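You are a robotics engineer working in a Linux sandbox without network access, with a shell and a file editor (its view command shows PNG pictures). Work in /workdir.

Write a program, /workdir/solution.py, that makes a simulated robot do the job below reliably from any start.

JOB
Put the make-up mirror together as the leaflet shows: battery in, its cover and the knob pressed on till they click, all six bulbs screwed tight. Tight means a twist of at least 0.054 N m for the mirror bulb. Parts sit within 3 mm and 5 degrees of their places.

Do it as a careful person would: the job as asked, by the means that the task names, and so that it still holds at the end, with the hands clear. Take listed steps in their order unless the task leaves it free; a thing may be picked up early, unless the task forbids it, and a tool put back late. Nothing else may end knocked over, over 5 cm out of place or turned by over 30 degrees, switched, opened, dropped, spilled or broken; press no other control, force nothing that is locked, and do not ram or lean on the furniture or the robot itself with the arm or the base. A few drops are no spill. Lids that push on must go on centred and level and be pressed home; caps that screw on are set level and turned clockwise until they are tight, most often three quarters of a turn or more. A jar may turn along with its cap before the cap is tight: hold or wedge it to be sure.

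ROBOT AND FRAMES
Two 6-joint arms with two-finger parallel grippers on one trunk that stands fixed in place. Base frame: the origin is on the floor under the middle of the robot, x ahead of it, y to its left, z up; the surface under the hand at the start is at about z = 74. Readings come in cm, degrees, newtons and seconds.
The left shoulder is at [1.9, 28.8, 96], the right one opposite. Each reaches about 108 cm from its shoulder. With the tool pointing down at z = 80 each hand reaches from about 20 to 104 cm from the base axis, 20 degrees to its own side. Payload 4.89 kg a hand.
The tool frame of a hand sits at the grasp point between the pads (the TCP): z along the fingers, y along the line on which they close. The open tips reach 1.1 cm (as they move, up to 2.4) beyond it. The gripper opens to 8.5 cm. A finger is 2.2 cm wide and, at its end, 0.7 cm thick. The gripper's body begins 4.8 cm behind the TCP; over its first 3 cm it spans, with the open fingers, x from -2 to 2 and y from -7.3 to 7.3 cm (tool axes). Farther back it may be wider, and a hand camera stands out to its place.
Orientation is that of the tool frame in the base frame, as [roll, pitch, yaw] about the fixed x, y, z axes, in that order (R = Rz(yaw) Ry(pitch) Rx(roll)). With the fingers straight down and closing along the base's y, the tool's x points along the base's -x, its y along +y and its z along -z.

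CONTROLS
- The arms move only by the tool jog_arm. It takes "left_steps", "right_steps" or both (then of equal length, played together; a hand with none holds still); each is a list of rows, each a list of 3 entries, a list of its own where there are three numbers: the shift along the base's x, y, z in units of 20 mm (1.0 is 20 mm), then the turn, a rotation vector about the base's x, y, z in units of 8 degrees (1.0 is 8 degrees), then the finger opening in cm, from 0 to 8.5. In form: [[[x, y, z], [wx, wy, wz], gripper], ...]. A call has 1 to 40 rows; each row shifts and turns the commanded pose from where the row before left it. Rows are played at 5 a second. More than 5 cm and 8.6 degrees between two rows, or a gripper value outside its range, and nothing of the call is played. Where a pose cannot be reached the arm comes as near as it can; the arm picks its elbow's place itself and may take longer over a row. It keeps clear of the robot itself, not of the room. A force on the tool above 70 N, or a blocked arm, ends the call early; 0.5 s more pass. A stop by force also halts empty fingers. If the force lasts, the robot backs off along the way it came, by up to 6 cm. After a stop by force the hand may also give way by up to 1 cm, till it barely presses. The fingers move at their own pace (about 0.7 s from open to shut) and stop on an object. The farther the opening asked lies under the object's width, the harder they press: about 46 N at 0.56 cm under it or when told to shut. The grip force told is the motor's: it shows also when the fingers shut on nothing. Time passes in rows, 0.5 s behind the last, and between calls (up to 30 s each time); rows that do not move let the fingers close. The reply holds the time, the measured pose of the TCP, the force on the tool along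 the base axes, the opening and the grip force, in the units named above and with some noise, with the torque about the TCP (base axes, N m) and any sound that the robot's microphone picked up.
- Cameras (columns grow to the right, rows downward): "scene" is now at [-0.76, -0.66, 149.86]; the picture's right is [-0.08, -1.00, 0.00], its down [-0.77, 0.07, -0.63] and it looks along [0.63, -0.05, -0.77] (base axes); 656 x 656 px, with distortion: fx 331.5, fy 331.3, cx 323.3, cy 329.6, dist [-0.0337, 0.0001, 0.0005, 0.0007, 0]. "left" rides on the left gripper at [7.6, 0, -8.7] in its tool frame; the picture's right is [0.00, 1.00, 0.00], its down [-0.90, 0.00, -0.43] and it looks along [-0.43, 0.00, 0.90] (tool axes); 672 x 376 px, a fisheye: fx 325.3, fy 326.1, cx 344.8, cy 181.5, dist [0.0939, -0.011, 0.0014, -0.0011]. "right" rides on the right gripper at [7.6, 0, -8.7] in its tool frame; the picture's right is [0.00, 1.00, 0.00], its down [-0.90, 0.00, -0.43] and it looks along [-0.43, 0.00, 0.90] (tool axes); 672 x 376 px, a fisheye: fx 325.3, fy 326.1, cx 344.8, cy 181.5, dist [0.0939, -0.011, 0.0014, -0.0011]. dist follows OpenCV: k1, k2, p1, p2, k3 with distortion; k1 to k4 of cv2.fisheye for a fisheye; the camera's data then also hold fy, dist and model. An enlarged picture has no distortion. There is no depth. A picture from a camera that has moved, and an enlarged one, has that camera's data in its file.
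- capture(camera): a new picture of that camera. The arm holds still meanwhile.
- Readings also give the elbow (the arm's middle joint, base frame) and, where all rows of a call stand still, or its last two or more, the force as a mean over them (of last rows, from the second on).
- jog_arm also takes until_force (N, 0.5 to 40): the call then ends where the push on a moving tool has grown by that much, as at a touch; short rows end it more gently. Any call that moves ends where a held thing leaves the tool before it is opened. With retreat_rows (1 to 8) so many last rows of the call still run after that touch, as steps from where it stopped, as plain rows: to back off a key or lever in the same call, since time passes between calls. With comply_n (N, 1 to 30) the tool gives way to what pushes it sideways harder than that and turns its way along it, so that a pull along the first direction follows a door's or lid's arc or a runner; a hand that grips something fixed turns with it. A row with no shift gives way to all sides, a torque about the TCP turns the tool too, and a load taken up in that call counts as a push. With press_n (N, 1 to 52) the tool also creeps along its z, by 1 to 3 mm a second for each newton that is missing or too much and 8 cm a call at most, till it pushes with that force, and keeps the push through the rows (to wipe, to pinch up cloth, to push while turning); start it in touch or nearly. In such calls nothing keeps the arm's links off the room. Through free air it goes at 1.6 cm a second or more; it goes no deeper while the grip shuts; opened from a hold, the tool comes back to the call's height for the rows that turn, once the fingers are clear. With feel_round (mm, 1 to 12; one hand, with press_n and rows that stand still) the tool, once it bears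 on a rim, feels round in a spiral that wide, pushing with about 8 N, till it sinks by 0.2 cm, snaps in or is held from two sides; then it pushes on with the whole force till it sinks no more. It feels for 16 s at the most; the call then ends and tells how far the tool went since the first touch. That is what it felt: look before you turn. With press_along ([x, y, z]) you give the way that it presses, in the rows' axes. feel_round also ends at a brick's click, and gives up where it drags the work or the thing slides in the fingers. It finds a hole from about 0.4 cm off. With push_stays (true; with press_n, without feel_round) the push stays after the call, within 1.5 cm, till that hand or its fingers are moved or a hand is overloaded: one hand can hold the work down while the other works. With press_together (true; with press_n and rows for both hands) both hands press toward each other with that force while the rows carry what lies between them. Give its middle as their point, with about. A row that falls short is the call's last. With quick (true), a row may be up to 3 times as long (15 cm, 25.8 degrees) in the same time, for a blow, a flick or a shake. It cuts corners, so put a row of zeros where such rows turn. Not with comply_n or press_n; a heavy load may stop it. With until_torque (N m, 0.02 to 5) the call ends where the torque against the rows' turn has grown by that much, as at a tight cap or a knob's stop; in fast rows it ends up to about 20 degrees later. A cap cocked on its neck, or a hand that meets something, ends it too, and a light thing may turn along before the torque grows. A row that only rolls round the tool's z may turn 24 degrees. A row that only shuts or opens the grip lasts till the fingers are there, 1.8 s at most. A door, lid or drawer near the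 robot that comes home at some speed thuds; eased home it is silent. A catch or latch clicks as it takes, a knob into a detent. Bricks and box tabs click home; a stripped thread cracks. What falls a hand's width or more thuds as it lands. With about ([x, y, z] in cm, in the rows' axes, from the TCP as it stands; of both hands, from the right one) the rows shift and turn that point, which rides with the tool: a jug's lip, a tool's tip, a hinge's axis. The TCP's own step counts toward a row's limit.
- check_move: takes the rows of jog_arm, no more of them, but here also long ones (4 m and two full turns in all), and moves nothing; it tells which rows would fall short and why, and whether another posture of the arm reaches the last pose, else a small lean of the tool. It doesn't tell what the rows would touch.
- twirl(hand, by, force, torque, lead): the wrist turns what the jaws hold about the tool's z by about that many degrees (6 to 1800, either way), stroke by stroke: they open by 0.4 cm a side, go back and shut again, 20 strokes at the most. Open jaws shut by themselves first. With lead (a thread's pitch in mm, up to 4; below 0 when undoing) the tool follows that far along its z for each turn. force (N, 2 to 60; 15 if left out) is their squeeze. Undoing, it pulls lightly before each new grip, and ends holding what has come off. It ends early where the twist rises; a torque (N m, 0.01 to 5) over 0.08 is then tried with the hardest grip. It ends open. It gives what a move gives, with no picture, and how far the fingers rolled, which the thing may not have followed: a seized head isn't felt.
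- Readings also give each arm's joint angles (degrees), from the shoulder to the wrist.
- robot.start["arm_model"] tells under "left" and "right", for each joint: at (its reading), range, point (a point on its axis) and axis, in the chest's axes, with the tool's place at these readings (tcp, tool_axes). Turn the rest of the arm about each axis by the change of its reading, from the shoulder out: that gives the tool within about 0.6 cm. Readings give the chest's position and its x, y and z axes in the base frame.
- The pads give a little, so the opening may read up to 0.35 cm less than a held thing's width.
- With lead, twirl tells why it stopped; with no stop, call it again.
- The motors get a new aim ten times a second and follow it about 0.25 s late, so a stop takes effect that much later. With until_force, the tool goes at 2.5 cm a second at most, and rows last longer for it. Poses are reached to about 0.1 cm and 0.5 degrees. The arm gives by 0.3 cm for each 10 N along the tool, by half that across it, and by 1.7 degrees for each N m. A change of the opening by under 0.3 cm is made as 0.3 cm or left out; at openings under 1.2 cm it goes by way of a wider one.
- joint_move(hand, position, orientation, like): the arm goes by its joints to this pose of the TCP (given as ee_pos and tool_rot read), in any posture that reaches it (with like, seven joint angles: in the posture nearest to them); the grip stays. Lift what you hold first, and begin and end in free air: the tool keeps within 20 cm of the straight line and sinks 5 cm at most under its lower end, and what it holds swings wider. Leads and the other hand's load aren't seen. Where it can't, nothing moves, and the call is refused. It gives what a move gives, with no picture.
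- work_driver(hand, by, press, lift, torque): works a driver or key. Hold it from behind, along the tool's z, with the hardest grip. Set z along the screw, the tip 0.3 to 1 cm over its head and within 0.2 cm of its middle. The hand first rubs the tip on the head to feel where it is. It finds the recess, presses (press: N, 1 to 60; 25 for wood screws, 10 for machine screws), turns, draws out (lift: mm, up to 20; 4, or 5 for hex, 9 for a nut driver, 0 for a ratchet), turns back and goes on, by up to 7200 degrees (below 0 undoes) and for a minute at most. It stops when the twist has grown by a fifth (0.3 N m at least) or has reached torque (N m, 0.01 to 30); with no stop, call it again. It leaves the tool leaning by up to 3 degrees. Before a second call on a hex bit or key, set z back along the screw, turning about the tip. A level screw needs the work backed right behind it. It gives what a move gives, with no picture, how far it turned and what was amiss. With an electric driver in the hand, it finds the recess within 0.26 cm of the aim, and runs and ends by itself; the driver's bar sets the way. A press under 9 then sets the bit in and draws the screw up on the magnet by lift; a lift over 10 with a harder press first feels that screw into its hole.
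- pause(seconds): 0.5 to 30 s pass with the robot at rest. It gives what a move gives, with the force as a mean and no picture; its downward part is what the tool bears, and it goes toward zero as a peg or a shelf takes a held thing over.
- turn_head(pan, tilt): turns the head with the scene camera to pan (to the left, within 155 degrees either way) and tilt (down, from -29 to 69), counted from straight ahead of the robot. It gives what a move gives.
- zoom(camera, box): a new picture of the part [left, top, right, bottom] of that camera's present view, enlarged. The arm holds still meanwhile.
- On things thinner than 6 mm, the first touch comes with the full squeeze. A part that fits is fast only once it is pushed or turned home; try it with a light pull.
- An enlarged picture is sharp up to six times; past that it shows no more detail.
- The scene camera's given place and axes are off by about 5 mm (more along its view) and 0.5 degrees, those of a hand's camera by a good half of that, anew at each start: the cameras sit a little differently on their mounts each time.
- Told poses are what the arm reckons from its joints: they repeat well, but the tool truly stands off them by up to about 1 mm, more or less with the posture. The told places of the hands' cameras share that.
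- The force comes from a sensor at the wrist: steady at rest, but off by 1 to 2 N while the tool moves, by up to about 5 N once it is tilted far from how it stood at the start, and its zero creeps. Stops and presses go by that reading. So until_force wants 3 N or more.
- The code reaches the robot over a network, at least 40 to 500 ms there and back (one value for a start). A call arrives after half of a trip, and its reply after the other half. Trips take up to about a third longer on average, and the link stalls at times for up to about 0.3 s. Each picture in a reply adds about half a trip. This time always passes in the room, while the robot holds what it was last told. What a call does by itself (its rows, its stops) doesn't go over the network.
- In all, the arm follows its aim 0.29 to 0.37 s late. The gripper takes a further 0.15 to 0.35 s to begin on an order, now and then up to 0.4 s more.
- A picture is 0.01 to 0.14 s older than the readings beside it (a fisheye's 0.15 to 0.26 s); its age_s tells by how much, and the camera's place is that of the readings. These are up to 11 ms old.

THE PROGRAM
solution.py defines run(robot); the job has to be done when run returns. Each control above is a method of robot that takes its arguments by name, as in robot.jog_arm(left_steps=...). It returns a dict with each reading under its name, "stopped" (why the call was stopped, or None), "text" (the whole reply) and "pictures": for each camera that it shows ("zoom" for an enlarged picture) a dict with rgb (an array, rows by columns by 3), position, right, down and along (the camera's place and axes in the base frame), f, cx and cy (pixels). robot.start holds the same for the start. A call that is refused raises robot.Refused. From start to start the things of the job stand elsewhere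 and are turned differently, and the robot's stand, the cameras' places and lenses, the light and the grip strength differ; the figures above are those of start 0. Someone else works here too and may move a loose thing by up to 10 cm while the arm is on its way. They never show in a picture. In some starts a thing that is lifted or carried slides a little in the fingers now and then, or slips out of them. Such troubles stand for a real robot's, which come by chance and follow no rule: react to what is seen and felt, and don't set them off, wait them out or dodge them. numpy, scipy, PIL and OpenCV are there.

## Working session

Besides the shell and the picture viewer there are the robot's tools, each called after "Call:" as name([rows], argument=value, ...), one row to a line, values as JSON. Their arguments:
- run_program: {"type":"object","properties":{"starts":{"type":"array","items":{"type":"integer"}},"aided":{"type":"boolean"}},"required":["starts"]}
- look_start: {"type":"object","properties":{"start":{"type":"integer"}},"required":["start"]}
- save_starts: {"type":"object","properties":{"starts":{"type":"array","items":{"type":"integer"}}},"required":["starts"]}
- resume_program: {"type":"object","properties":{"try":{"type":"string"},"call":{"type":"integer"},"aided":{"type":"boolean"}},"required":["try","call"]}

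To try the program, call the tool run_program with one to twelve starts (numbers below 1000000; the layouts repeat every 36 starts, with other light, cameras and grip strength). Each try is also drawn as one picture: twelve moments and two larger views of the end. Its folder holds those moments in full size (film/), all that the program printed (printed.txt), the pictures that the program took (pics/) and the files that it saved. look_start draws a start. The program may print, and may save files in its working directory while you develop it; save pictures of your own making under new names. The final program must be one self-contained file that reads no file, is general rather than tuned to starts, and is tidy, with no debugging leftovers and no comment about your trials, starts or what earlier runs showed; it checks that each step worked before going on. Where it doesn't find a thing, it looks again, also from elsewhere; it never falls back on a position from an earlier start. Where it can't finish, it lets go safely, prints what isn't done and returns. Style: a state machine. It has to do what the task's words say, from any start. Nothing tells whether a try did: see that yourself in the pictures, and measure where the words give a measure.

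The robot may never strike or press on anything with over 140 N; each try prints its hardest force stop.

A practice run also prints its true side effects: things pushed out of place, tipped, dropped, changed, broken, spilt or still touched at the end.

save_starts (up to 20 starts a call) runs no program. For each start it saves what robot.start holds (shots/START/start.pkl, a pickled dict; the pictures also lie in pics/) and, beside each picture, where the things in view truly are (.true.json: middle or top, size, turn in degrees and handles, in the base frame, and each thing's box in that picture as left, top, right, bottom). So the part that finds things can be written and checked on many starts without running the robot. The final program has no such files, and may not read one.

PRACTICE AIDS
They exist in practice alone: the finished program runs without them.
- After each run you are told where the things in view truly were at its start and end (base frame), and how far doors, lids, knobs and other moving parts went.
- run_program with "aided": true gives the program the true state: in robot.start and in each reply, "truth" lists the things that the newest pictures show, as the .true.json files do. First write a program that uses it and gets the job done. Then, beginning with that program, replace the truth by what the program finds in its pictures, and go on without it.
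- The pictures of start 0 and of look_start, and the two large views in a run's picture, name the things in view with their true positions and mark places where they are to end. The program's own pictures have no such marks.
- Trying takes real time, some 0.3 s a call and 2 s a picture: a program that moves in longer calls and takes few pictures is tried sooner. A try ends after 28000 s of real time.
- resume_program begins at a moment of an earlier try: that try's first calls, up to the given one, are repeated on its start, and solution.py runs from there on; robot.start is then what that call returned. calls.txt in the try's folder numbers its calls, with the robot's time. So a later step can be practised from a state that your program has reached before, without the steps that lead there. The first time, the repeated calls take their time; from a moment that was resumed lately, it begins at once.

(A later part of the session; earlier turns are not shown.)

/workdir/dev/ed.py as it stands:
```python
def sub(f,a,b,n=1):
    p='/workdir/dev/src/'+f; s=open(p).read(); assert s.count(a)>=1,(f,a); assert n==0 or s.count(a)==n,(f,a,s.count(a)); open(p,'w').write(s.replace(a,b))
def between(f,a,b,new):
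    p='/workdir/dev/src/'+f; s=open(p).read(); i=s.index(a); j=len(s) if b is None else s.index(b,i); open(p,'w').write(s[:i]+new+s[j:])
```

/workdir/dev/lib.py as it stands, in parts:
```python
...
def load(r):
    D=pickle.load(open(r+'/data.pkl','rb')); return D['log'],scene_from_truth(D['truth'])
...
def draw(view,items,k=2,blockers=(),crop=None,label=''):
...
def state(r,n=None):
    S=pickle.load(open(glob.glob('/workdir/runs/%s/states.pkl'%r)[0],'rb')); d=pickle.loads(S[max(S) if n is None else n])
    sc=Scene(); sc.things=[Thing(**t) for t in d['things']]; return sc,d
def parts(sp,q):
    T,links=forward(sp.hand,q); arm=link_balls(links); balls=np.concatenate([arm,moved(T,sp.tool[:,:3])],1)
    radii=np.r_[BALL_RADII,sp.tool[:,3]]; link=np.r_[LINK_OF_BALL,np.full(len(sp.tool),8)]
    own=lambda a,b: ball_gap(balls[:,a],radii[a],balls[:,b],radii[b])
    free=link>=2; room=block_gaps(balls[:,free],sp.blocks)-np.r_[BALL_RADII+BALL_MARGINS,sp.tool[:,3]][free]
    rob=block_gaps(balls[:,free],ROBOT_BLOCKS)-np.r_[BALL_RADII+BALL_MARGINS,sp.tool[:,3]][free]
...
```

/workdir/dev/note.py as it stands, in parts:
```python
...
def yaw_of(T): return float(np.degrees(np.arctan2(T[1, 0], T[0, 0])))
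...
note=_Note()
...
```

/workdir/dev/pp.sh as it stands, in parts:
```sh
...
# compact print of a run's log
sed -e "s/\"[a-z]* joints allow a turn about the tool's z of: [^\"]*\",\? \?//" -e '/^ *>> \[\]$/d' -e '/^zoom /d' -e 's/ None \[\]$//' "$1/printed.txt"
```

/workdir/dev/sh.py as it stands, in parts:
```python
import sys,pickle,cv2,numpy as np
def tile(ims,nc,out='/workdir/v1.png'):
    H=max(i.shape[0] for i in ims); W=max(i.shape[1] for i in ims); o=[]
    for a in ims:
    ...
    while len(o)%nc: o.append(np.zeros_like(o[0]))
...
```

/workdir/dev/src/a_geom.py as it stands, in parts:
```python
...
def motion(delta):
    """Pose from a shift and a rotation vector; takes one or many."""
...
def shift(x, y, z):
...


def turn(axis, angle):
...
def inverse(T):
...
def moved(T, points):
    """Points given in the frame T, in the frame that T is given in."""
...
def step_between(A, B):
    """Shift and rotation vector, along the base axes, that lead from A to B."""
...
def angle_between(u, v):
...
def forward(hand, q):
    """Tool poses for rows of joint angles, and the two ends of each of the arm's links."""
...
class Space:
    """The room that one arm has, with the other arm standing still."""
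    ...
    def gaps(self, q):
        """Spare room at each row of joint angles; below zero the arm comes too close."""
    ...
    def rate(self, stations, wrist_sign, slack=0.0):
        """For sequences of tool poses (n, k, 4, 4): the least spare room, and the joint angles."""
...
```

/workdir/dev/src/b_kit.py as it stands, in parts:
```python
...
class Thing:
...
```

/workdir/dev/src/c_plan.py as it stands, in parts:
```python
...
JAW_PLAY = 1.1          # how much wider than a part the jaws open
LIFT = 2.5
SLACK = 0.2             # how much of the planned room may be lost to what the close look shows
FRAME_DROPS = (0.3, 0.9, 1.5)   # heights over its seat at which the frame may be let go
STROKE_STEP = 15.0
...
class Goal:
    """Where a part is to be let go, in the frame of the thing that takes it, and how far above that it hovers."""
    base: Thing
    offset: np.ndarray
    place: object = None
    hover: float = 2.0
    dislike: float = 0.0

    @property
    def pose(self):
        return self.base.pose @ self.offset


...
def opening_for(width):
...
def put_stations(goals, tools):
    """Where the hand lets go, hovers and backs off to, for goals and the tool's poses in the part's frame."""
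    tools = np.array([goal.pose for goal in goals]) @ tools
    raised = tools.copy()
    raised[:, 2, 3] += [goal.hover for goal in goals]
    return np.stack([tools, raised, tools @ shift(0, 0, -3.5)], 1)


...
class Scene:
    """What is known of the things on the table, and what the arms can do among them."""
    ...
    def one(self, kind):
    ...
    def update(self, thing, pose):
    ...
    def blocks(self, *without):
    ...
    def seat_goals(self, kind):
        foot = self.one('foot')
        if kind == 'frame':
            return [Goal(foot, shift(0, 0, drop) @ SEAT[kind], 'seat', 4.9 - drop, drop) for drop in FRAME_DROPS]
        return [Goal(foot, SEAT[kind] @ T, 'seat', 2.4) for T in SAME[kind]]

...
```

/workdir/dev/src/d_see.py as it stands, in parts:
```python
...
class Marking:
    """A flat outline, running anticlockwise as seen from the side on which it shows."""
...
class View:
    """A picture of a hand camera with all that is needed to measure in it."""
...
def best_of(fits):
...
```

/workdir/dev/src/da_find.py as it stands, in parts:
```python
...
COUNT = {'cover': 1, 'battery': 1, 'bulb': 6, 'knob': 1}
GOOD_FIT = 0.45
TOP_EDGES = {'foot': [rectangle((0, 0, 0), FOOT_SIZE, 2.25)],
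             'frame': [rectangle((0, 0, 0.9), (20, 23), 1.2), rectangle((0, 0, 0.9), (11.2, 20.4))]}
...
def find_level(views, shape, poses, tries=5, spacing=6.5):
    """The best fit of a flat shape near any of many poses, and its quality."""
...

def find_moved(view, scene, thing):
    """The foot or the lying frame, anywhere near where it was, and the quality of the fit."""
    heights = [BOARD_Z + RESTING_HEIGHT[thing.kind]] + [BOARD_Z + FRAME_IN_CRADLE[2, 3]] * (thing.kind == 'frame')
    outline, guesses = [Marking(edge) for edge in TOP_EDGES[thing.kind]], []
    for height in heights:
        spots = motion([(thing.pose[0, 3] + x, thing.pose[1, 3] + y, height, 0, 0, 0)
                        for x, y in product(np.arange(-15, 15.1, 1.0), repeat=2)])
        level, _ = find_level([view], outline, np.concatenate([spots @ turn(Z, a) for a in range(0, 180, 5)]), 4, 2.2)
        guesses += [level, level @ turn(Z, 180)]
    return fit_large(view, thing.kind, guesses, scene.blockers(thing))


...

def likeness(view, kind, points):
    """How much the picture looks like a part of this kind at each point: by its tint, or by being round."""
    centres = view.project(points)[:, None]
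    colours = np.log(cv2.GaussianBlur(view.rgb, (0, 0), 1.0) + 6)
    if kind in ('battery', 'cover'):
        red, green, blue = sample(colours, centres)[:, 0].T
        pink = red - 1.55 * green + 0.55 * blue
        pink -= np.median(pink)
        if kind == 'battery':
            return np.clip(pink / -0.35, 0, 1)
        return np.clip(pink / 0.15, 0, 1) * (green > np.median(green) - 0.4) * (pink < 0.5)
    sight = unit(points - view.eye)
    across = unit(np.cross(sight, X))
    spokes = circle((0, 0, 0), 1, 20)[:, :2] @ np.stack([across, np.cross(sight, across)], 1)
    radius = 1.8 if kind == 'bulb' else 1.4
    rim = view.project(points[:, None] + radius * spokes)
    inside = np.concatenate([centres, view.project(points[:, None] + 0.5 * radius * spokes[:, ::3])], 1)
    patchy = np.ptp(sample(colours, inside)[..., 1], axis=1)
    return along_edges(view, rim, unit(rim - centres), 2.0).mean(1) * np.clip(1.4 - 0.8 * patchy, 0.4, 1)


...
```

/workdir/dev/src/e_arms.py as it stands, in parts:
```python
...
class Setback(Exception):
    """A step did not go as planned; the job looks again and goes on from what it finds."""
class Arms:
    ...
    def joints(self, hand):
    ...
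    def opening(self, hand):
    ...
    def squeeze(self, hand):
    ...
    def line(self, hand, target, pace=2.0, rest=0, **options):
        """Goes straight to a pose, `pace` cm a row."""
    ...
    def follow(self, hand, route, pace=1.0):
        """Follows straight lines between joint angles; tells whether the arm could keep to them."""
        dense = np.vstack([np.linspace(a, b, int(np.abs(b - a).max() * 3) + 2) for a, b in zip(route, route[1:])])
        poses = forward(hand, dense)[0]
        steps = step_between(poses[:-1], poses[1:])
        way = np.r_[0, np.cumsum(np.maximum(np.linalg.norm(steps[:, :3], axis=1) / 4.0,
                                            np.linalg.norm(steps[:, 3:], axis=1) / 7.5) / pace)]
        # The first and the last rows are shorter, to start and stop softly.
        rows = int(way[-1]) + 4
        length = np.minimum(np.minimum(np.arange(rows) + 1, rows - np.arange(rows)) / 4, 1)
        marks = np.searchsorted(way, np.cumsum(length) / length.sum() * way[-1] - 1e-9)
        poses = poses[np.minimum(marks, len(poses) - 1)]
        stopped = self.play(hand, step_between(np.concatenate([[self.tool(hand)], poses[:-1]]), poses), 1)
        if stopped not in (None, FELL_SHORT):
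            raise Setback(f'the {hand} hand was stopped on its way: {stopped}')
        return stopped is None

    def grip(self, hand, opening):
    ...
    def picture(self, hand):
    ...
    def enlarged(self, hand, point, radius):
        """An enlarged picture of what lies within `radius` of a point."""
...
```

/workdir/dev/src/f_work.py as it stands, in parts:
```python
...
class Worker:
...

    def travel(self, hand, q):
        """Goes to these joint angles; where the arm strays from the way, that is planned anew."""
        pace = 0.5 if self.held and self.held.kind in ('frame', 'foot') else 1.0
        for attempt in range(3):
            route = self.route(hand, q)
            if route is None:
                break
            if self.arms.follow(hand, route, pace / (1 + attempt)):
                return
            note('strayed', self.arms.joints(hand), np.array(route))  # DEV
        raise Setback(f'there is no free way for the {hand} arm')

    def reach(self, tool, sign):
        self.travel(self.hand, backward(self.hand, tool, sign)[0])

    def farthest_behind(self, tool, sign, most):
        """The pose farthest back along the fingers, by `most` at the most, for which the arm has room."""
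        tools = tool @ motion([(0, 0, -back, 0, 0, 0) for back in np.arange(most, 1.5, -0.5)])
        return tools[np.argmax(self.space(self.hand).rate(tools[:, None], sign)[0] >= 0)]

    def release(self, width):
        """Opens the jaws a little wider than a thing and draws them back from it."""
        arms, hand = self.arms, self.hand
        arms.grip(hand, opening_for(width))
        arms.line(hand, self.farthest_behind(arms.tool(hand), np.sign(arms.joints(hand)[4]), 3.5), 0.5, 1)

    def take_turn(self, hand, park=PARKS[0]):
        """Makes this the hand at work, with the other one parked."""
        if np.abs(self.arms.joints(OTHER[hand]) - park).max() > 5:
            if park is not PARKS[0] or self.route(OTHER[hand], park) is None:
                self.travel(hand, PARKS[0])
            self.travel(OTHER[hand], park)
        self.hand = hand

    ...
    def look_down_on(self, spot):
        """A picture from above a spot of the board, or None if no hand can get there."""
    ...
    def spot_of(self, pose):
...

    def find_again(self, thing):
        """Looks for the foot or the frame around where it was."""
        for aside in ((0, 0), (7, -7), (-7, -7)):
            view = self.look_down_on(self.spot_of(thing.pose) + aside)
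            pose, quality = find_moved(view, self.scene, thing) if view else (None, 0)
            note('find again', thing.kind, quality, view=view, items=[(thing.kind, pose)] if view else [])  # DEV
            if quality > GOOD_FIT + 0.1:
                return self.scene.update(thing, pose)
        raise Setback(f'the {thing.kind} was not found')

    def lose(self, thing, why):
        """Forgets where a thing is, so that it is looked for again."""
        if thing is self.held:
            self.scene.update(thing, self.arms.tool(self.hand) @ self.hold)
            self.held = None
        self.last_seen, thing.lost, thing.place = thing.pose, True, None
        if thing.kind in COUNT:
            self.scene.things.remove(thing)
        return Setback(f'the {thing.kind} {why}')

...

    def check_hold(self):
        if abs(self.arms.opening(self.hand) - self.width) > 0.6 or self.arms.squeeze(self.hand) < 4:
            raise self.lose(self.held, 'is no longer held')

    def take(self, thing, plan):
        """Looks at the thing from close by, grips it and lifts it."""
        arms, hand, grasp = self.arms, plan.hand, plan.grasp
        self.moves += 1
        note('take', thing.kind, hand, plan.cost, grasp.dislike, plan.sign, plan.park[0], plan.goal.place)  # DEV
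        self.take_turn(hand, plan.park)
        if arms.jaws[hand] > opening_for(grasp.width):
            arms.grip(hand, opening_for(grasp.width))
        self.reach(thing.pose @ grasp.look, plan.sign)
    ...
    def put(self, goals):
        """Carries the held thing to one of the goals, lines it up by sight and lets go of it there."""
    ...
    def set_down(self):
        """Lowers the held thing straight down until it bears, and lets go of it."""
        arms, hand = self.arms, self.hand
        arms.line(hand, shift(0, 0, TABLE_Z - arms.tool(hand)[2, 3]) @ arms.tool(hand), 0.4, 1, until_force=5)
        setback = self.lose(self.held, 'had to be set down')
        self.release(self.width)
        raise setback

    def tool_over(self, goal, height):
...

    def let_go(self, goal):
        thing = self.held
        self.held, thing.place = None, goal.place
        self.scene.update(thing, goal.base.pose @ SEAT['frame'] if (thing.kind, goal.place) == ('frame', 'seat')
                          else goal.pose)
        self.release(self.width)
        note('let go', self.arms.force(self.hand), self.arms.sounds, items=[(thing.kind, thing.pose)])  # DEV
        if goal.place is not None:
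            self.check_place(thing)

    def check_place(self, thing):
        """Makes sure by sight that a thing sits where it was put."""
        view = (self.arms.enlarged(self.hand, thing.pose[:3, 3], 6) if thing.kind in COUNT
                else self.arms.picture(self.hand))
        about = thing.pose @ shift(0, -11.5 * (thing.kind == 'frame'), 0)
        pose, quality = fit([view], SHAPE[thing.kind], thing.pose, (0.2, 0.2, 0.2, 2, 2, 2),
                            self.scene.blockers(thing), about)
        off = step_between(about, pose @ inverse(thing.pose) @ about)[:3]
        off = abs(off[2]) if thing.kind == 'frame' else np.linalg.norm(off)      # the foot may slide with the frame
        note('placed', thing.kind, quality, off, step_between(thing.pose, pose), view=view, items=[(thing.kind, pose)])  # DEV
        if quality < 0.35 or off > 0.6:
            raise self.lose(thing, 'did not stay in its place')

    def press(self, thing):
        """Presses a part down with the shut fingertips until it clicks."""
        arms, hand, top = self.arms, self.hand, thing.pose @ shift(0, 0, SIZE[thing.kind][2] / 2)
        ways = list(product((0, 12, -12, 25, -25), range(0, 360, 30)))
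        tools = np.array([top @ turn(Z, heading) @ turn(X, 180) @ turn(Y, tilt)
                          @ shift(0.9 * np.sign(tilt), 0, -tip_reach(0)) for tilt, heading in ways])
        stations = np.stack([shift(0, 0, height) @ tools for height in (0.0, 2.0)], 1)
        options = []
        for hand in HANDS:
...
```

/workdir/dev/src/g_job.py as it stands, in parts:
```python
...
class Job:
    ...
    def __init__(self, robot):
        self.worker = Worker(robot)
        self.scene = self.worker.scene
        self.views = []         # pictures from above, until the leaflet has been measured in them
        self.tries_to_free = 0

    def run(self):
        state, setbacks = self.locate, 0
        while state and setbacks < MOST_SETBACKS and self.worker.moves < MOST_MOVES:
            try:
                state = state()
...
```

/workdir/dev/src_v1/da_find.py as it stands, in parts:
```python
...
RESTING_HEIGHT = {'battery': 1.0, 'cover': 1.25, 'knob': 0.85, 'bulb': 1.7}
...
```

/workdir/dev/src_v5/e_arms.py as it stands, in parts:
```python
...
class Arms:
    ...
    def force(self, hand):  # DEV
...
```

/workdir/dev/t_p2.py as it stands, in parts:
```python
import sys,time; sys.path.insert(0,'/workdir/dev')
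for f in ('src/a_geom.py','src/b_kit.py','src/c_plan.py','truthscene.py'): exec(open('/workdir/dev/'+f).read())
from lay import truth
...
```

```bash
cd /workdir && for r in runs/027_* runs/029_start8[35]; do echo $r; grep -E "(above|lowered|let go|placed).*\|fra" $r/notes.txt | tail -4 | cut -c1-170 | sed 's/heard[^|]*//' ; done 2>/dev/null | head -75
```

```text
runs/027_start121
562 c248 above [-0.60 -4.10 -10.70] |fra err [0.01 -0.11 -0.03] tilt 90/90
565 c249 lowered 2.86 [-0.30 -4.40 -9.90] [] |fra err [-0.01 -0.01 -0.04] tilt 90/90
578 c253 let go [0.70 -4.00 -6.70] [] |fra err [0.04 -0.04 -0.00] tilt 90/89
578 c254 placed frame 0.70 0.05 [0.01 0.02 -0.05 -0.13 0.15 -0.47] |fra err [0.04 -0.03 -0.05] tilt 90/89 #60
runs/027_start14
618 c279 above [1.70 -1.10 -2.20] |fra err [-0.06 -0.01 0.08] tilt 90/89
621 c280 lowered 2.90 [2.40 -0.70 -1.40] [] |fra err [-0.04 -0.06 0.00] tilt 90/89
633 c284 let go [2.60 -0.80 1.30] [] |fra err [-0.09 0.02 -0.00] tilt 90/89
633 c285 placed frame 0.73 0.01 [0.03 0.05 -0.01 -0.11 -0.11 -0.25] |fra err [-0.05 0.06 -0.02] tilt 90/90 #66
runs/027_start36
702 c267 above [0.50 -3.40 2.00] |fra err [-0.07 0.06 0.00] tilt 90/90
707 c268 lowered -0.18 [0.00 -2.60 2.70] [] |fra err [-0.12 0.05 -0.08] tilt 90/89
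713 c270 let go [0.20 -3.30 5.50] [] |fra err [0.24 -0.08 -0.00] tilt 91/89
713 c271 placed frame 0.79 0.05 [-0.09 -0.02 -0.05 0.05 0.01 0.05] |fra err [0.15 0.00 -0.05] tilt 91/89 #62
runs/027_start38
645 c279 above [1.60 2.90 -4.00] |fra err [-0.09 -0.11 -0.01] tilt 90/90
648 c280 lowered 2.73 [1.70 3.10 -3.40] [] |fra err [-0.12 -0.14 -0.07] tilt 90/89
658 c284 let go [1.90 3.20 0.10] [] |fra err [-0.07 -0.04 -0.00] tilt 90/89
658 c285 placed frame 0.78 0.06 [0.00 -0.04 -0.06 0.29 -0.09 0.03] |fra err [-0.06 -0.07 -0.06] tilt 90/90 #65
runs/027_start40
543 c241 above [1.20 0.00 -2.60] |fra err [-0.09 0.13 -0.08] tilt 90/89
550 c242 lowered -0.20 [0.30 -0.20 -1.60] [] |fra err [-0.04 0.11 -0.10] tilt 90/90
554 c244 let go [0.80 -0.30 1.20] [] |fra err [-0.05 0.15 -0.00] tilt 90/89
554 c245 placed frame 0.77 0.07 [0.05 0.00 -0.07 0.36 0.25 -0.25] |fra err [-0.02 0.18 -0.07] tilt 90/89 #52
runs/027_start43
617 c251 above [0.70 -1.90 -4.40] |fra err [-0.12 0.11 -0.07] tilt 90/90
621 c252 lowered 2.68 [0.20 -1.00 -4.20] [] |fra err [-0.13 0.11 -0.02] tilt 90/90
632 c256 let go [1.40 -1.70 -1.30] [] |fra err [-0.06 0.10 -0.00] tilt 90/89
632 c257 placed frame 0.75 0.04 [-0.05 0.01 -0.04 -0.03 -0.10 0.14] |fra err [-0.10 0.11 -0.04] tilt 90/90 #60
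runs/027_start46
635 c256 above [2.40 0.50 -1.20] |fra err [-0.11 0.08 -0.06] tilt 90/89
638 c257 lowered 2.72 [2.10 0.10 -0.70] [] |fra err [-0.06 0.00 -0.08] tilt 90/89
650 c261 let go [2.00 0.10 2.40] [] |fra err [-0.01 0.08 -0.00] tilt 90/89
650 c262 placed frame 0.70 0.07 [-0.01 -0.06 -0.07 0.17 -0.10 0.34] |fra err [-0.01 0.03 -0.07] tilt 90/89 #58
runs/027_start48
590 c245 above [4.20 2.70 -4.90] |fra err [-0.12 -0.04 -0.12] tilt 90/89
597 c246 lowered -0.20 [3.30 3.00 -4.30] [] |fra err [-0.08 -0.04 -0.10] tilt 90/90
602 c248 let go [4.20 2.70 -1.10] [] |fra err [-0.05 -0.03 -0.00] tilt 90/89
602 c249 placed frame 0.76 0.05 [-0.07 0.06 -0.05 -0.15 -0.04 -0.18] |fra err [-0.11 0.02 -0.05] tilt 90/90 #58
runs/027_start52
660 c265 above [-0.20 1.30 -1.80] |fra err [-0.14 -0.01 0.02] tilt 90/90
663 c266 lowered 2.87 [-1.20 1.10 -3.10] [] |fra err [-0.10 -0.01 -0.03] tilt 90/90
674 c270 let go [0.00 0.90 0.60] [] |fra err [-0.07 0.07 -0.00] tilt 90/89
674 c271 placed frame 0.76 0.02 [-0.05 -0.05 -0.02 0.05 -0.14 0.40] |fra err [-0.11 0.02 -0.03] tilt 90/90 #61
runs/027_start54
688 c270 above [-3.30 2.30 -5.50] |fra err [-0.10 -0.00 -0.10] tilt 90/89
692 c271 lowered 2.72 [-4.00 2.60 -4.70] [] |fra err [-0.09 -0.00 -0.08] tilt 90/89
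707 c275 let go [-3.10 2.70 -1.30] [] |fra err [-0.04 0.05 -0.00] tilt 90/89
707 c276 placed frame 0.77 0.05 [0.01 -0.07 -0.05 0.16 0.04 0.90] |fra err [-0.04 -0.01 -0.05] tilt 90/89 #63
runs/027_start77
703 c276 above [-1.60 -1.40 -2.10] |fra err [-0.04 0.09 -0.08] tilt 90/90
707 c277 lowered 2.72 [-2.70 -1.00 -1.40] [] |fra err [-0.11 0.05 -0.08] tilt 90/89
719 c281 let go [-2.00 -1.90 1.70] [] |fra err [-0.09 0.01 -0.00] tilt 90/89
719 c282 placed frame 0.74 0.03 [-0.02 -0.03 -0.03 -0.09 -0.15 -0.22] |fra err [-0.10 -0.03 -0.03] tilt 90/90 #63
runs/027_start91
674 c305 above [-0.80 -0.80 1.30] |fra err [-0.09 -0.04 -0.02] tilt 90/90
679 c306 lowered -0.24 [-0.90 -0.40 1.10] [] |fra err [-0.10 0.00 -0.05] tilt 90/90
683 c308 let go [-0.50 -1.00 5.20] [] |fra err [0.32 -0.48 -0.90] tilt 92/89
683 c309 placed frame 0.47 0.31 [-0.62 0.57 0.29 -1.82 -1.73 -0.12] |fra err [-0.18 0.18 -0.23] tilt 92/92 #69
runs/029_start83
runs/029_start85
```

```bash
cd /workdir && grep -n -A12 "c305 above" runs/027_start91/notes.txt | cut -c1-200; grep -n "take frame" runs/027_*/notes.txt | cut -c1-120; cat > solution.py <<'E'
import numpy as np
def show(robot, tag):
    r = robot.jog_arm(left_steps=[[[0,0,0],[0,0,0],4.5]]*3)
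    c = robot.capture(camera='left')
    print(tag, r['left_ee_pos'], r['left_mean force'], [(t['name'][-5:], t['centre'], t['yaw'], t['tilt']) for t in c['truth'] if t['name'][-5:] in ('frame', ' foot')], [l for l in r['text'].splitlines() if l.startswith('heard')])
def run(robot):
    show(robot, 0)
    for i in range(5):
        robot.jog_arm(left_steps=[[[-0.97*0.25,0,0.26*0.25],[0,0,0],4.5]])
        show(robot, 0.5*(i+1))
E
```

```text
231:674 c305 above [-0.80 -0.80 1.30] |fra err [-0.09 -0.04 -0.02] tilt 90/90
232-679 c306 lowered -0.24 [-0.90 -0.40 1.10] [] |fra err [-0.10 0.00 -0.05] tilt 90/90
233-683 c308 let go [-0.50 -1.00 5.20] [] |fra err [0.32 -0.48 -0.90] tilt 92/89
234-683 c309 TEXT taken
235-683 c309 placed frame 0.47 0.31 [-0.62 0.57 0.29 -1.82 -1.73 -0.12] |fra err [-0.18 0.18 -0.23] tilt 92/92 #69
236-683 c309 take bulb left 0.00 0.00 1.00 -20.00 ('ring', 3)
237-696 c313 TEXT 2.65 times; it has an f, cx and cy of its own
238-696 c313 again bulb 0.85 [0.21 0.00 0.00 0.15 -0.05 0.00] |bul err [-0.05 -0.09 -0.02] tilt 0/0 #70
239-703 c316 gripped bulb 3.33 17.30 [-0.60 0.10 0.70]
240-705 c317 stroke 0 -1.00 15.00 330.00
241-717 c320 TEXT taken
242-717 c321 TEXT 3.12 times; it has an f, cx and cy of its own
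243-717 c321 held bulb 0.54 0.57 [-0.00 -0.00 -0.04 -0.12 0.06 0.01] [0.18 -0.01 -0.24 0.05 -10.02 0.00] |bul err [-0.09 -0.01 -0.03] tilt 90/90 |bul err [-0.23 0.15 -0.05] tilt 90/95 #71
runs/027_start121/notes.txt:189:526 c233 take frame left 1.72 0.00 1.00 -20.00 seat
runs/027_start14/notes.txt:206:586 c266 take frame left 1.64 0.00 1.00 -20.00 seat
runs/027_start36/notes.txt:192:655 c250 take frame left 2.85 0.00 1.00 -20.00 seat
runs/027_start38/notes.txt:202:604 c267 take frame left 2.06 0.00 -1.00 -20.00 seat
runs/027_start40/notes.txt:166:505 c224 take frame left 2.67 0.00 1.00 -20.00 seat
runs/027_start43/notes.txt:182:574 c234 take frame left 2.44 0.00 1.00 -20.00 seat
runs/027_start46/notes.txt:186:587 c240 take frame left 3.39 0.00 1.00 -20.00 seat
runs/027_start48/notes.txt:177:549 c230 take frame left 2.60 0.00 1.00 -20.00 seat
runs/027_start52/notes.txt:187:612 c249 take frame left 2.25 0.00 1.00 -20.00 seat
runs/027_start54/notes.txt:196:639 c254 take frame left 2.50 0.00 1.00 -20.00 seat
runs/027_start77/notes.txt:204:659 c260 take frame left 2.66 0.00 1.00 -20.00 seat
runs/027_start91/notes.txt:207:605 c272 take frame left 3.57 0.25 1.00 -20.00 seat
runs/027_start91/notes.txt:221:637 c288 take frame left 3.70 0.25 1.00 -20.00 seat
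```

Call:
resume_program(try="030_start28", call=324, aided=true)

```text
start 28: the program ran to its end; ended at 924 s after 17 calls; force stops 0; side effects: none; picture: runs/032_start28/film.png
truly, at the start (base frame, cm): mirror battery middle [27.4, 2.2, 75.8], turned -168.0 degrees; mirror frame middle [40.0, 42.5, 78.7], turned -90.0 degrees; battery cover middle [27.2, -6.8, 76.0], turned 3.0 degrees; dimmer knob middle [27.0, 9.0, 75.6], turned 163.0 degrees; mirror bulb middle [36.4, -1.8, 76.5], turned 54.0 degrees; mirror bulb middle [36.2, -19.5, 75.7], turned -31.0 degrees; mirror bulb middle [28.0, -18.0, 75.7], turned -145.0 degrees; mirror bulb middle [48.1, 3.1, 76.7], turned -173.0 degrees; mirror bulb middle [53.9, -28.1, 75.7], turned -50.0 degrees; mirror bulb middle [46.7, -7.9, 76.5], turned 173.0 degrees; mirror leaflet middle [70.8, 25.3, 87.3], turned -96.0 degrees; mirror foot middle [44.5, 18.0, 77.4], turned -90.0 degrees; mirror parts board middle [40.5, 19.0, 76.0], turned -90.0 degrees
truly, at the end (base frame, cm): mirror frame middle [50.5, 16.4, 91.4], turned -87.0 degrees; battery cover middle [44.4, 20.0, 77.7], turned 93.0 degrees; dimmer knob middle [44.9, 10.0, 77.5], turned 176.0 degrees; mirror bulb middle [51.0, -5.0, 77.8], turned 100.0 degrees; mirror bulb middle [42.5, 2.4, 77.8], turned -168.0 degrees; mirror bulb middle [42.5, -12.5, 77.8], turned -68.0 degrees; mirror bulb middle [51.0, 2.5, 77.8], turned 171.0 degrees; mirror bulb middle [51.0, -12.5, 77.8], turned 5.0 degrees; mirror bulb middle [42.5, -5.0, 77.8], turned -16.0 degrees; mirror foot middle [47.6, 16.2, 77.4], turned -87.0 degrees; mirror parts board middle [40.5, 19.0, 76.0], turned -90.0 degrees; mirror leaflet middle [70.8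, 25.3, 87.3], turned -96.0 degrees
0 [48.02, 15.85, 83.56] [3.23, 2.35, -9.57] [('frame', [50.0, 15.7, 92.2], -87.0, 92), (' foot', [47.6, 16.2, 77.4], -87.0, 0)] []
0.5 [47.67, 15.81, 83.75] [5.22, 2.07, -7.31] [('frame', [49.7, 15.7, 92.3], -87.0, 93), (' foot', [47.6, 16.2, 77.5], -87.0, 1)] []
1.0 [47.06, 15.64, 84.05] [0.16, -1.0, 1.28] [('frame', [50.5, 16.4, 91.4], -87.0, 90), (' foot', [47.6, 16.2, 77.4], -87.0, 0)] []
1.5 [46.53, 15.72, 84.15] [1.22, -0.36, 1.12] [('frame', [50.5, 16.4, 91.4], -87.0, 90), (' foot', [47.6, 16.2, 77.4], -87.0, 0)] []
2.0 [46.06, 15.72, 84.33] [0.8, -1.14, 2.54] [('frame', [50.5, 16.4, 91.4], -87.0, 90), (' foot', [47.6, 16.2, 77.4], -87.0, 0)] []
2.5 [45.66, 15.71, 84.41] [0.44, -0.76, 2.01] [('frame', [50.5, 16.4, 91.4], -87.0, 90), (' foot', [47.6, 16.2, 77.4], -87.0, 0)] []
```

```bash
cd /workdir && grep -H "left the tool\|no longer held" runs/*/printed.txt | grep -v "^runs/02[89]" | cut -c1-170 | sed 's/the commanded pose.*//; s/printed.txt//; s/hand was stopped on its way//' | head -50
```

```text
runs/018_start11/:insert_battery: the battery is no longer held
runs/018_start13/:recover: the cover is no longer held
runs/018_start2/:recover: the bulb is no longer held
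runs/023_start39/:press_knob: the knob is no longer held
runs/023_start45/:recover: the frame is no longer held
runs/027_start91/:insert_battery: the battery is no longer held
runs/027_start91/:raise_frame: the left : stopped in row 7 (left hand): the held thing left the tool; 
runs/027_start91/:recover: the frame is no longer held
runs/030_start22/:place_foot: the left : stopped in row 7 (left hand): the held thing left the tool; 
runs/030_start22/:recover: the foot is no longer held
runs/030_start24/:stand_bulbs: the bulb is no longer held
runs/030_start28/:raise_frame: the left : stopped in row 8 (left hand): the held thing left the tool; 
runs/030_start28/:recover: the frame is no longer held
```

```bash
cd /workdir && for r in 018_start11 018_start13 018_start2 023_start39 023_start45 027_start91; do echo == $r; grep -B5 -A2 "no longer held" runs/$r/notes.txt | cut -c1-150; done | head -90; cat dev/x6.py | head -50
```

```text
== 018_start11
76 c36 recognise cover 0.75 [38.07 17.08 75.78]@152 |cov err [-0.23 -0.12 -0.12] tilt 10/10 #13
76 c36 things |foo err [0.04 -0.04 -0.00] tilt 0/0 |fra err [0.05 -0.06 -0.00] tilt 0/0 |lea err [-0.07 0.10 0.00] tilt 0/0 |bul err [-0.12 -0.09 -0.1
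76 c36 take battery left 0.27 0.00 1.00 -20.00 seat
87 c40 again battery 0.87 [0.18 0.07 0.00 0.00 0.00 0.09] |bat err [0.04 0.01 0.00] tilt 0/0 #14
95 c43 gripped battery 3.20 38.60 [1.20 0.40 1.20]
98 c44 SETBACK insert_battery the battery is no longer held
105 c47 survey [-2.71 -19.01] #15
105 c48 recognise battery 0.93 [36.29 55.45 75.80]@50 |bat err [0.19 0.05 0.00] tilt 0/0 #16
== 018_start13
126 c58 placed battery 0.91 0.22 [0.03 0.02 0.22 1.36 0.15 -0.22] |bat err [0.14 0.20 0.22] tilt 2/1 #18
126 c58 take cover left 0.36 0.00 1.00 -20.00 seat
133 c61 again cover 0.87 [0.24 0.11 0.00 0.00 0.00 0.03] |cov err [0.15 0.12 0.05] tilt 0/0 #19
140 c64 gripped cover 4.68 41.30 [0.50 0.00 0.30]
145 c66 SETBACK press_cover the left hand was stopped on its way: stopped in row 8 (left hand): the held thing left the tool; the commanded pose is no
145 c66 SETBACK recover the cover is no longer held
150 c69 survey [15.29 -10.99] #20
150 c70 recognise cover 0.91 [36.05 38.31 76.05]@-179 |cov err [0.15 0.11 0.05] tilt 0/0 #21
== 018_start2
1752 c739 pull 0.06 0.60
1754 c741 pull -0.08 0.44
1757 c743 pull -0.23 0.50
1758 c744 stroke 5 -1.00 225.00 150.00
1762 c745 SETBACK screw_bulbs the left hand was stopped on its way: stopped in row 15 (left hand): the held thing left the tool; the commanded pose is
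1762 c745 SETBACK recover the bulb is no longer held
1773 c748 survey [3.23 -13.13] #131
1773 c749 recognise bulb 0.26 [46.76 -15.98 76.56]@-160 |bul err [3.94 -33.91 -10.80] tilt 91/65 #132
== 023_start39
172 c74 touch [0.03 0.00 0.06 -0.07 -0.07 -0.02] [-0.80 0.50 0.90] []
174 c75 press 14 [0.04 0.02 -0.09 0.00 -0.14 -0.02] [-4.90 0.80 14.90] ['heard: snap']
179 c78 take knob left 0.09 0.00 1.00 -20.00 seat
184 c81 again knob 0.79 [0.22 -0.03 0.00 0.00 0.00 0.00] |kno err [0.05 0.14 0.05] tilt 0/0 #23
192 c84 gripped knob 0.00 31.80 [-0.60 0.20 -0.60]
192 c84 SETBACK press_knob the knob is no longer held
200 c87 survey [-4.04 -11.18] #24
200 c88 recognise knob 0.77 [72.81 24.47 75.65]@0 |kno err [-0.19 0.07 0.05] tilt 0/0 #25
== 023_start45
607 c245 again frame 0.83 [0.07 -0.02 0.00 0.00 0.00 -0.04] |fra err [-0.03 -0.04 -0.00] tilt 0/0 #56
616 c249 gripped frame 3.96 42.40 [-0.40 1.40 -1.60]
619 c251 held frame 0.79 0.79 [0.06 0.02 -0.06 0.00 0.14 -0.04] [0.08 0.03 -0.06 0.01 0.02 -0.02] |fra err [-0.04 -0.03 0.03] tilt 0/0 |fra err [-0.01
621 c252 stopped stopped in row 5 (left hand): the held thing left the tool; the commanded pose is now the measured one []
621 c252 SETBACK raise_frame the left hand was stopped on its way: stopped in row 5 (left hand): the held thing left the tool; the commanded pose is n
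621 c252 SETBACK recover the frame is no longer held
628 c255 find again frame 0.81 |fra err [-0.08 0.01 -0.00] tilt 0/0 #58
634 c257 find again foot 0.87 |foo err [-0.08 -0.02 -0.00] tilt 0/0 #59
== 027_start91
83 c42 things |foo err [-0.03 -0.06 -0.00] tilt 0/0 |fra err [0.07 -0.12 -0.00] tilt 0/0 |lea err [0.00 0.08 0.00] tilt 0/0 |cov err [-0.26 -0.01 -0.0
83 c42 take battery left 1.23 1.00 1.00 -20.00 seat
101 c47 TEXT 2.92 times; it has an f, cx and cy of its own
101 c47 again battery 0.87 [-0.04 0.14 0.11 0.21 -2.12 0.19] |bat err [-0.05 0.01 0.11] tilt 0/2 #17
110 c51 gripped battery 0.00 30.70 [-0.30 -0.10 -0.30]
110 c51 SETBACK insert_battery the battery is no longer held
118 c54 TEXT taken
118 c54 survey [-10.72 -14.65] #18
--
624 c282 TEXT taken
624 c282 held frame 0.76 0.78 [-0.04 -0.01 -0.02 0.01 0.05 0.05] [-0.01 -0.05 -0.09 -0.00 0.17 -0.02] |fra err [-0.07 -0.12 -0.12] tilt 0/0 |fra err [
624 c283 TEXT stopped in row 7 (left hand): the held thing left the tool; the commanded pose is now the measured one
626 c283 stopped stopped in row 7 (left hand): the held thing left the tool; the commanded pose is now the measured one
626 c283 SETBACK raise_frame the left hand was stopped on its way: stopped in row 7 (left hand): the held thing left the tool; the commanded pose is n
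626 c283 SETBACK recover the frame is no longer held
632 c286 TEXT taken
632 c286 find again frame 0.79 |fra err [0.01 -0.09 -0.00] tilt 0/0 #63

# stress test: drop parts on purpose
_look = Worker.look_at_goal; _sock = Worker.look_at_socket; _dropped = []
def _drop(w, tag):
    _dropped.append(tag); note('DROP', tag); print('DROP', tag)
    r = np.random.default_rng(int(abs(w.arms.robot.start['left_ee_pos'][0]) * 100) + len(_dropped))
    w.arms.play(w.hand, (*r.normal(0, r.choice([0.3, 1.5, 3]), 2).clip(-4, 4), r.uniform(0, 1.5), 0, 0, 0), 1)
    w.arms.grip(w.hand, opening_for(w.width) + 0.5); w.check_hold()
def look(w, goal):
    k = w.held.kind
    if k in COUNT and k not in _dropped and goal.place: _drop(w, k)
    _look(w, goal)
def sock(w, index, pulled=0.0):
    if w.held and 'socket' not in _dropped: _drop(w, 'socket')
    _sock(w, index, pulled)
Worker.look_at_goal = look; Worker.look_at_socket = sock
MOST_SETBACKS = 12
_open = Job.open_sockets
def run(robot):
    note.start(robot); job = Job(robot); note.worker = job.worker
    k = int(abs(robot.start['left_ee_pos'][0]) * 100) % 4
    Job.open_sockets = lambda s: [i for i in _open(s) if i == k]
    try: return job.run()
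    finally: note.end()
```

```bash
cd /workdir && cat > dev/t28b.py <<'E'
exec(open('/workdir/dev/lib.py').read())
import re
runs=sorted(glob.glob('runs/027_*'))+sorted(glob.glob('runs/02[3-6]_*'))
seen=set()
for r in runs:
    if not os.path.exists(r+'/states.pkl'): continue
    ls=[l for l in open(r+'/notes.txt') if 'lowered' in l and '|fra' in l]
    lg=[l for l in open(r+'/notes.txt') if 'let go' in l and '|fra' in l]
    if not lg: continue
    n=int(lg[-1].split()[1][1:])-2
    try: sc,d=state(os.path.basename(r),n)
    except Exception as e: continue
    hand=d['hand']; q=d['q'][hand]; T=forward(hand,q)[0][0]; fr=sc.one('frame'); ft=sc.one('foot')
    key=tuple((ft.pose[:2,3]/1.5).round())
    if key in seen: continue
    seen.add(key)
    fr.pose=ft.pose@SEAT['frame']; L=inverse(fr.pose)@T
    sp=Space(hand,sc.blocks(fr),d['q'][OTHER[hand]],5.1)
    out=fr.pose[:3,2]; s=np.sign(q[4])
    bs=np.array([0,2,3.5,5,6.5])
    A=sp.rate(np.array([T@shift(0,0,-b) for b in bs])[:,None],s)[0]; B,qq=sp.rate(np.array([shift(*out*b)@T for b in bs])[:,None],s)
    p=parts(sp,qq[2,0][None]) if np.isfinite(qq[2]).all() else {}
    print(os.path.basename(r),ft.pose[:2,3],'%.0f'%yaw_of(ft.pose),'tcp',L[1:3,3],'tilt %.0f'%np.degrees(np.arcsin(-L[1,2])),'along',A,'level',B,p.get('link'))
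E
python dev/t28b.py
```

```text
027_start121 [49.58 57.82] -114 tcp [-13.06   0.09] tilt 15 along [0.03 0.76 1.2  2.28 2.96] level [0.03 0.27 0.46 1.38 1.24] [8]
027_start36 [79.6   2.58] -135 tcp [-11.81   0.11] tilt 11 along [0.31 1.91 2.23 3.06 3.8 ] level [0.31 1.54 1.61 2.39 2.57] [8]
027_start38 [49.43 12.96] -90 tcp [-13.05   0.06] tilt 16 along [0.07 0.76 1.2  2.28 3.  ] level [0.07 0.28 0.47 1.38 1.25] [8]
027_start40 [83.09 13.19] -135 tcp [-13.13   0.21] tilt 15 along [0.06 0.67 1.16 2.32 2.87] level [0.06 0.19 0.5  1.25 1.15] [8]
027_start46 [83.15  6.05] -135 tcp [-13.13   0.13] tilt 15 along [0.04 0.66 1.14 2.28 2.9 ] level [0.04 0.18 0.46 1.28 1.16] [8]
027_start91 [82.95 -1.05] -134 tcp [-11.7    0.13] tilt 14 along [0.99 2.06 2.47 3.34 4.23] level [0.99 1.58 1.67 2.47 2.63] [8]Traceback (most recent call last):
  File "/workdir/dev/t28b.py", line 13, in <module>
    hand=d['hand']; q=d['q'][hand]; T=forward(hand,q)[0][0]; fr=sc.one('frame'); ft=sc.one('foot')
                      ~^^^^^
KeyError: 'q'
```

```bash
cd /workdir && cp -r dev/src dev/src_v6 && cat dev/ed.py && cat > dev/e30.py <<'E'
exec(open('dev/ed.py').read())
between('f_work.py','    def travel(self, hand, q):','    def reach(self, tool, sign):','''    def travel(self, hand, q):
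        """Goes to these joint angles; where the arm strays from the way or is hemmed in, that is planned anew."""
        pace = 0.5 if self.held and self.held.kind in ('frame', 'foot') else 1.0
        for attempt in range(3):
            route = self.route(hand, q)
            if route is None and not self.back_out(hand):
                break
            if route is not None and self.arms.follow(hand, route, pace / (1 + attempt)):
                return
            note('strayed', self.arms.joints(hand), route and np.array(route))  # DEV
        raise Setback(f'there is no free way for the {hand} arm')

    def back_out(self, hand):
        """Feels its way out of a tight spot, back along the fingers or up with a load; tells whether it did."""
        space, q, tool = self.space(hand), self.arms.joints(hand), self.arms.tool(hand)
        frame_held = hand == self.hand and self.held is not None and self.held.kind == 'frame'
        out = shift(*3 * (Z if frame_held else -tool[:3, 2])) @ tool
        room = space.gaps(q)[0]
        if room > 0.5 or space.rate(out[None, None], np.sign(q[4]))[0][0] < room - 0.3:
            return False
        note('back out', room)  # DEV
        self.arms.line(hand, out, 0.5, 1, until_force=5)
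        return True

''')
between('f_work.py','    def farthest_behind(self','    def take_turn(self','''    def farthest_behind(self, tool, sign, most, way=None):
        """The pose farthest back, by `most` at the most, for which the arm has room; by default along the fingers."""
        way = -tool[:3, 2] if way is None else way
        tools = np.array([shift(*back * way) @ tool for back in np.arange(most, 1.5, -0.5)])
        return tools[np.argmax(np.minimum(self.space(self.hand).rate(tools[:, None], sign)[0], 0))]

    def release(self, width, most=BACK_OFF, way=None):
        """Opens the jaws a little wider than a thing and draws them back from it."""
        arms, hand = self.arms, self.hand
        arms.grip(hand, opening_for(width))
        arms.line(hand, self.farthest_behind(arms.tool(hand), np.sign(arms.joints(hand)[4]), most, way), 0.5, 1)

''')
between('f_work.py','    def check_hold(self):','    def take(self','''    def check_hold(self):
        if abs(self.arms.opening(self.hand) - self.width) > 0.6 or self.arms.squeeze(self.hand) < 4:
            raise self.give_up_hold('is no longer held')

    def give_up_hold(self, why):
        """Frees the hand of what it held, or still holds badly."""
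        setback = self.lose(self.held, why)
        self.release(self.width)
        return setback

''')
sub('f_work.py','''        setback = self.lose(self.held, 'had to be set down')
        self.release(self.width)
        raise setback
''','''        raise self.give_up_hold('had to be set down')
''')
between('f_work.py','    def let_go(self, goal):','    def press(self, thing):','''    def let_go(self, goal):
        thing = self.held
        self.held, thing.place = None, goal.place
        if (thing.kind, goal.place) == ('frame', 'seat'):
            # The frame may sink onto the fingers; they draw out level, so that it does not ride along on them.
            self.scene.update(thing, goal.base.pose @ SEAT['frame'])
            self.release(self.width, goal.back_off + 1.5, thing.pose[:3, 2])
        else:
            self.scene.update(thing, goal.pose)
            self.release(self.width)
        note('let go', self.arms.force(self.hand), self.arms.sounds, (inverse(thing.pose) @ self.arms.tool(self.hand))[:3, 3], items=[(thing.kind, thing.pose)])  # DEV
        if goal.place is not None:
            self.check_place(thing)

    def check_place(self, thing):
        """Makes sure by sight that a thing sits where it was put."""
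        small = thing.kind in COUNT
        view = self.arms.enlarged(self.hand, thing.pose[:3, 3], 6) if small else self.arms.picture(self.hand)
        about = thing.pose if small else thing.pose @ shift(0, -11.5, 0)
        pose, quality = fit([view], SHAPE[thing.kind], thing.pose, [0.2 if small else 0.45] * 3 + [2] * 3,
                            self.scene.blockers(thing), about)
        off = step_between(about, pose @ inverse(thing.pose) @ about)[:3]
        note('placed', thing.kind, quality, off, step_between(thing.pose, pose), view=view, items=[(thing.kind, pose)])  # DEV
        if quality < 0.35 or np.linalg.norm(off if small else off * Z) > 0.6:
            raise self.lose(thing, 'did not stay in its place')
        if not small:       # the foot may have slid with the frame
            foot = self.scene.one('foot')
            self.scene.update(foot, shift(*off[:2], 0) @ foot.pose)

''')
between('f_work.py','    def find_again(self, thing):','    def lose(self','''    def find_again(self, thing):
        """Looks for the foot or the frame around where it was; the frame may stand in the foot or lie."""
        for aside in ((0, 0), (7, -7), (-7, -7), (20, -8), (-20, -8), (0, -20)):
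            spot = self.spot_of(thing.pose) + aside
            view = self.look_down_on(spot)
            pose, quality = find_moved(view, self.scene, thing, spot) if view else (None, 0)
            note('find again', thing.kind, quality, view=view, items=[(thing.kind, pose)] if view else [])  # DEV
            if quality > GOOD_FIT + 0.1:
                thing.place = 'seat' if pose[2, 1] > 0.9 else None
                return self.scene.update(thing, pose)
        thing.lost = thing.place is None
        raise Setback(f'the {thing.kind} was not found')

''')
between('da_find.py','def find_moved(view','def likeness(','''def find_moved(view, scene, thing, spot):
    """The foot or the frame, anywhere near a spot of the board, and the quality of the fit."""
    blockers, heights = scene.blockers(thing), [RESTING_HEIGHT[thing.kind]]
    if thing.kind == 'frame':
        seat = scene.one('foot').pose @ SEAT['frame']
        pose, quality = fit([view], SHAPE['frame'], seat, (0.4, 0.2, 0.4, 1.5, 2, 1), blockers,
                            seat @ shift(0, -16, 0))
        note('standing', quality, step_between(seat, pose))  # DEV
        if quality > GOOD_FIT + 0.1:
            return pose, quality
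        heights += [FRAME_IN_CRADLE[2, 3], 5.7]
    outline, guesses = [Marking(edge) for edge in TOP_EDGES[thing.kind]], []
    for height in heights:
        spots = scene.one('board').pose @ motion([(spot[0] + x, spot[1] + y, height, 0, 0, 0)
                                                  for x, y in product(np.arange(-15, 15.1, 1.0), repeat=2)])
        level, _ = find_level([view], outline, np.concatenate([spots @ turn(Z, a) for a in range(0, 180, 5)]), 4, 2.2)
        guesses += [level, level @ turn(Z, 180)]
    return fit_large(view, thing.kind, guesses, blockers)


def fit_large(view, kind, guesses, blockers):
    """Fits the foot or the lying frame; height and tilt stay as guessed unless the picture speaks against that."""
    pose, quality = best_of(fit([view], SHAPE[kind], guess, (0.5, 0.5, 0, 0, 0, 1.5), blockers) for guess in guesses)
    for doubt in [(0.6, 0.6, 0.6, 3, 3, 2)] + [(0.8, 0.8, 1.2, 8, 8, 2)] * 2:
        free = best_of(fit([view], SHAPE[kind], guess, doubt, blockers) for guess in guesses)
        if free[1] > quality + 0.04:
            pose, quality = free
        if quality > GOOD_FIT + 0.25:
            break
        guesses = [free[0]] if doubt[3] > 3 else guesses
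    return pose, quality


''')
sub('c_plan.py','''    hover: float = 2.0
    dislike: float = 0.0

    @property''','''    hover: float = 2.0
    dislike: float = 0.0
    back_off: float = BACK_OFF

    @property''')
sub('c_plan.py','LIFT = 2.5\n','LIFT = 2.5\nBACK_OFF = 3.5          # how far the open jaws draw back from a part\n')
sub('c_plan.py','''    raised = tools.copy()
    raised[:, 2, 3] += [goal.hover for goal in goals]
    return np.stack([tools, raised, tools @ shift(0, 0, -3.5)], 1)''','''    raised = motion([(0, 0, goal.hover, 0, 0, 0) for goal in goals]) @ tools
    return np.stack([tools, raised, tools @ motion([(0, 0, -goal.back_off, 0, 0, 0) for goal in goals])], 1)''')
sub('c_plan.py','''            return [Goal(foot, shift(0, 0, drop) @ SEAT[kind], 'seat', 4.9 - drop, drop) for drop in FRAME_DROPS]''',
'''            return [Goal(foot, shift(0, 0, drop) @ SEAT[kind], 'seat', 4.9 - drop, drop, 4.5) for drop in FRAME_DROPS]''')
sub('g_job.py','''        self.tries_to_free = 0
        return self.locate
''','''        self.tries_to_free = 0
        frame = self.scene.one('frame')
        if frame and frame.place == 'seat':     # make sure that it still stands
            frame.lost = True
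        return self.locate
''')
E
python dev/e30.py && dev/build.sh
```

```text
def sub(f,a,b,n=1):
    p='/workdir/dev/src/'+f; s=open(p).read(); assert s.count(a)>=1,(f,a); assert n==0 or s.count(a)==n,(f,a,s.count(a)); open(p,'w').write(s.replace(a,b))
def between(f,a,b,new):
    p='/workdir/dev/src/'+f; s=open(p).read(); i=s.index(a); j=len(s) if b is None else s.index(b,i); open(p,'w').write(s[:i]+new+s[j:])
2384 solution.py
```

```bash
cd /workdir && cat > dev/e31.py <<'E'
exec(open('dev/ed.py').read())
between('da_find.py','def fit_large(view','def likeness(','''def fit_large(view, kind, guesses, blockers):
    """Fits the foot or the lying frame; height and tilt stay as guessed unless the picture speaks against that."""
    level, tilted = (best_of(fit([view], SHAPE[kind], guess, doubt, blockers) for guess in guesses)
                     for doubt in ((0.5, 0.5, 0, 0, 0, 1.5), (0.6, 0.6, 0.6, 3, 3, 2)))
    if tilted[1] < level[1] + 0.04 and level[1] > GOOD_FIT + 0.1:
        return level
    for doubt in ((0.8, 0.8, 1.2, 7, 7, 2), (0.4, 0.4, 0.5, 2, 2, 1)):
        tilted = best_of([tilted, fit([view], SHAPE[kind], tilted[0], doubt, blockers)])
    return tilted if tilted[1] > level[1] + 0.04 else level


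''')
sub('da_find.py','''        seat = scene.one('foot').pose @ SEAT['frame']
        pose, quality = fit([view], SHAPE['frame'], seat, (0.4, 0.2, 0.4, 1.5, 2, 1), blockers,
                            seat @ shift(0, -16, 0))
''','''        seat = thing.pose if thing.place else scene.one('foot').pose @ SEAT['frame']
        pose, quality = fit([view], SHAPE['frame'], seat, (0.4, 0, 0.4, 1, 2, 0.5), blockers, seat @ shift(0, -16, 0))
''')
E
python dev/e31.py; cat > dev/t28c.py <<'E'
exec(open('/workdir/dev/lib.py').read())
import json
def view_of(f,hand,op=8.5):
    p=json.load(open(f+'.json')); T=np.eye(4); T[:3]=np.c_[p['right'],p['down'],p['along'],p['position']]
    U,_,V=np.linalg.svd(T[:3,:3]); T[:3,:3]=U@V
    p['rgb']=cv2.imread(f+'.png')[:,:,::-1].copy()
    return View(p,hand,T@inverse(CAMERA),op,np.eye(4))
if __name__=='__main__':
  sc=Scene(); board=shift(44.5,18,74.8)@turn(Z,-90); foot=shift(47.6,16.2,76.4)@turn(Z,-87)
  sc.things=[Thing('board',board),Thing('foot',foot),Thing('frame',foot@SEAT['frame'],'seat'),Thing('cover',foot@SEAT['cover'],'seat'),Thing('knob',foot@SEAT['knob'],'seat')]
  ims=[]
  fs=sorted(glob.glob('runs/030_start28/pics/*_left.png')+glob.glob('runs/030_start28/pics/*_right.png'),key=lambda f:int(os.path.basename(f).split('_')[0]))
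  fs=[f for f in fs if int(os.path.basename(f).split('_')[0])>380]
  n=0
  for f in fs[:4]+fs[8::9]:
    v=view_of(f[:-4],'left')
    if v.eye[2]<100 or v.camera[2,2]>-.7: continue
    g=v.eye+v.camera[:3,2]*(74.8-v.eye[2])/v.camera[2,2]; spot=moved(inverse(board),g)[:2]
    t=time.time(); pose,q=find_moved(v,sc,sc.one('frame'),spot)
    print(f[-14:],spot,q,pose[:3,3],'%.0f %.0f'%(yaw_of(pose),angle_between(pose[:3,2],Z)),'%.1f s'%(time.time()-t))
    ims.append(draw(v,[(SHAPE['frame'],pose)],.8,label='%.2f'%q)); n+=1
    if n==9: break
  tile(ims,3)
E
python dev/t28c.py
```

```text
s/383_left.png [15.65 -4.99] 0.8832187481833926 [44.13  0.61 79.77] -130 21 4.3 s
s/391_left.png [22.97  0.81] 0.8724293747472002 [43.54  0.57 79.79] -130 20 4.1 s
s/395_left.png [ 17.97 -10.05] 0.865311674298432 [43.58  0.61 79.78] 49 20 3.4 s
s/400_left.png [36.53  3.92] 0.849360494438947 [43.48  0.52 79.82] -130 20 4.1 s
s/421_left.png [44.15 17.13] 0.475586378685002 [44.9  -7.01 78.1 ] -90 0 3.6 s
s/463_left.png [ 6.84 -8.78] 0.844700273090958 [44.17  0.58 79.71] -131 20 3.7 s
s/508_left.png [43.63 22.77] 0.1330877639337129 [ 81.53 -31.78  75.7 ] 90 0 3.7 s
s/550_left.png [11.5  -2.19] 0.8210281141934963 [43.84  0.47 79.72] -128 21 4.0 s
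s/596_left.png [42.86 -7.49] 0.24021486285153706 [ 32.3  -29.28  78.1 ] 0 0 4.0 s
```

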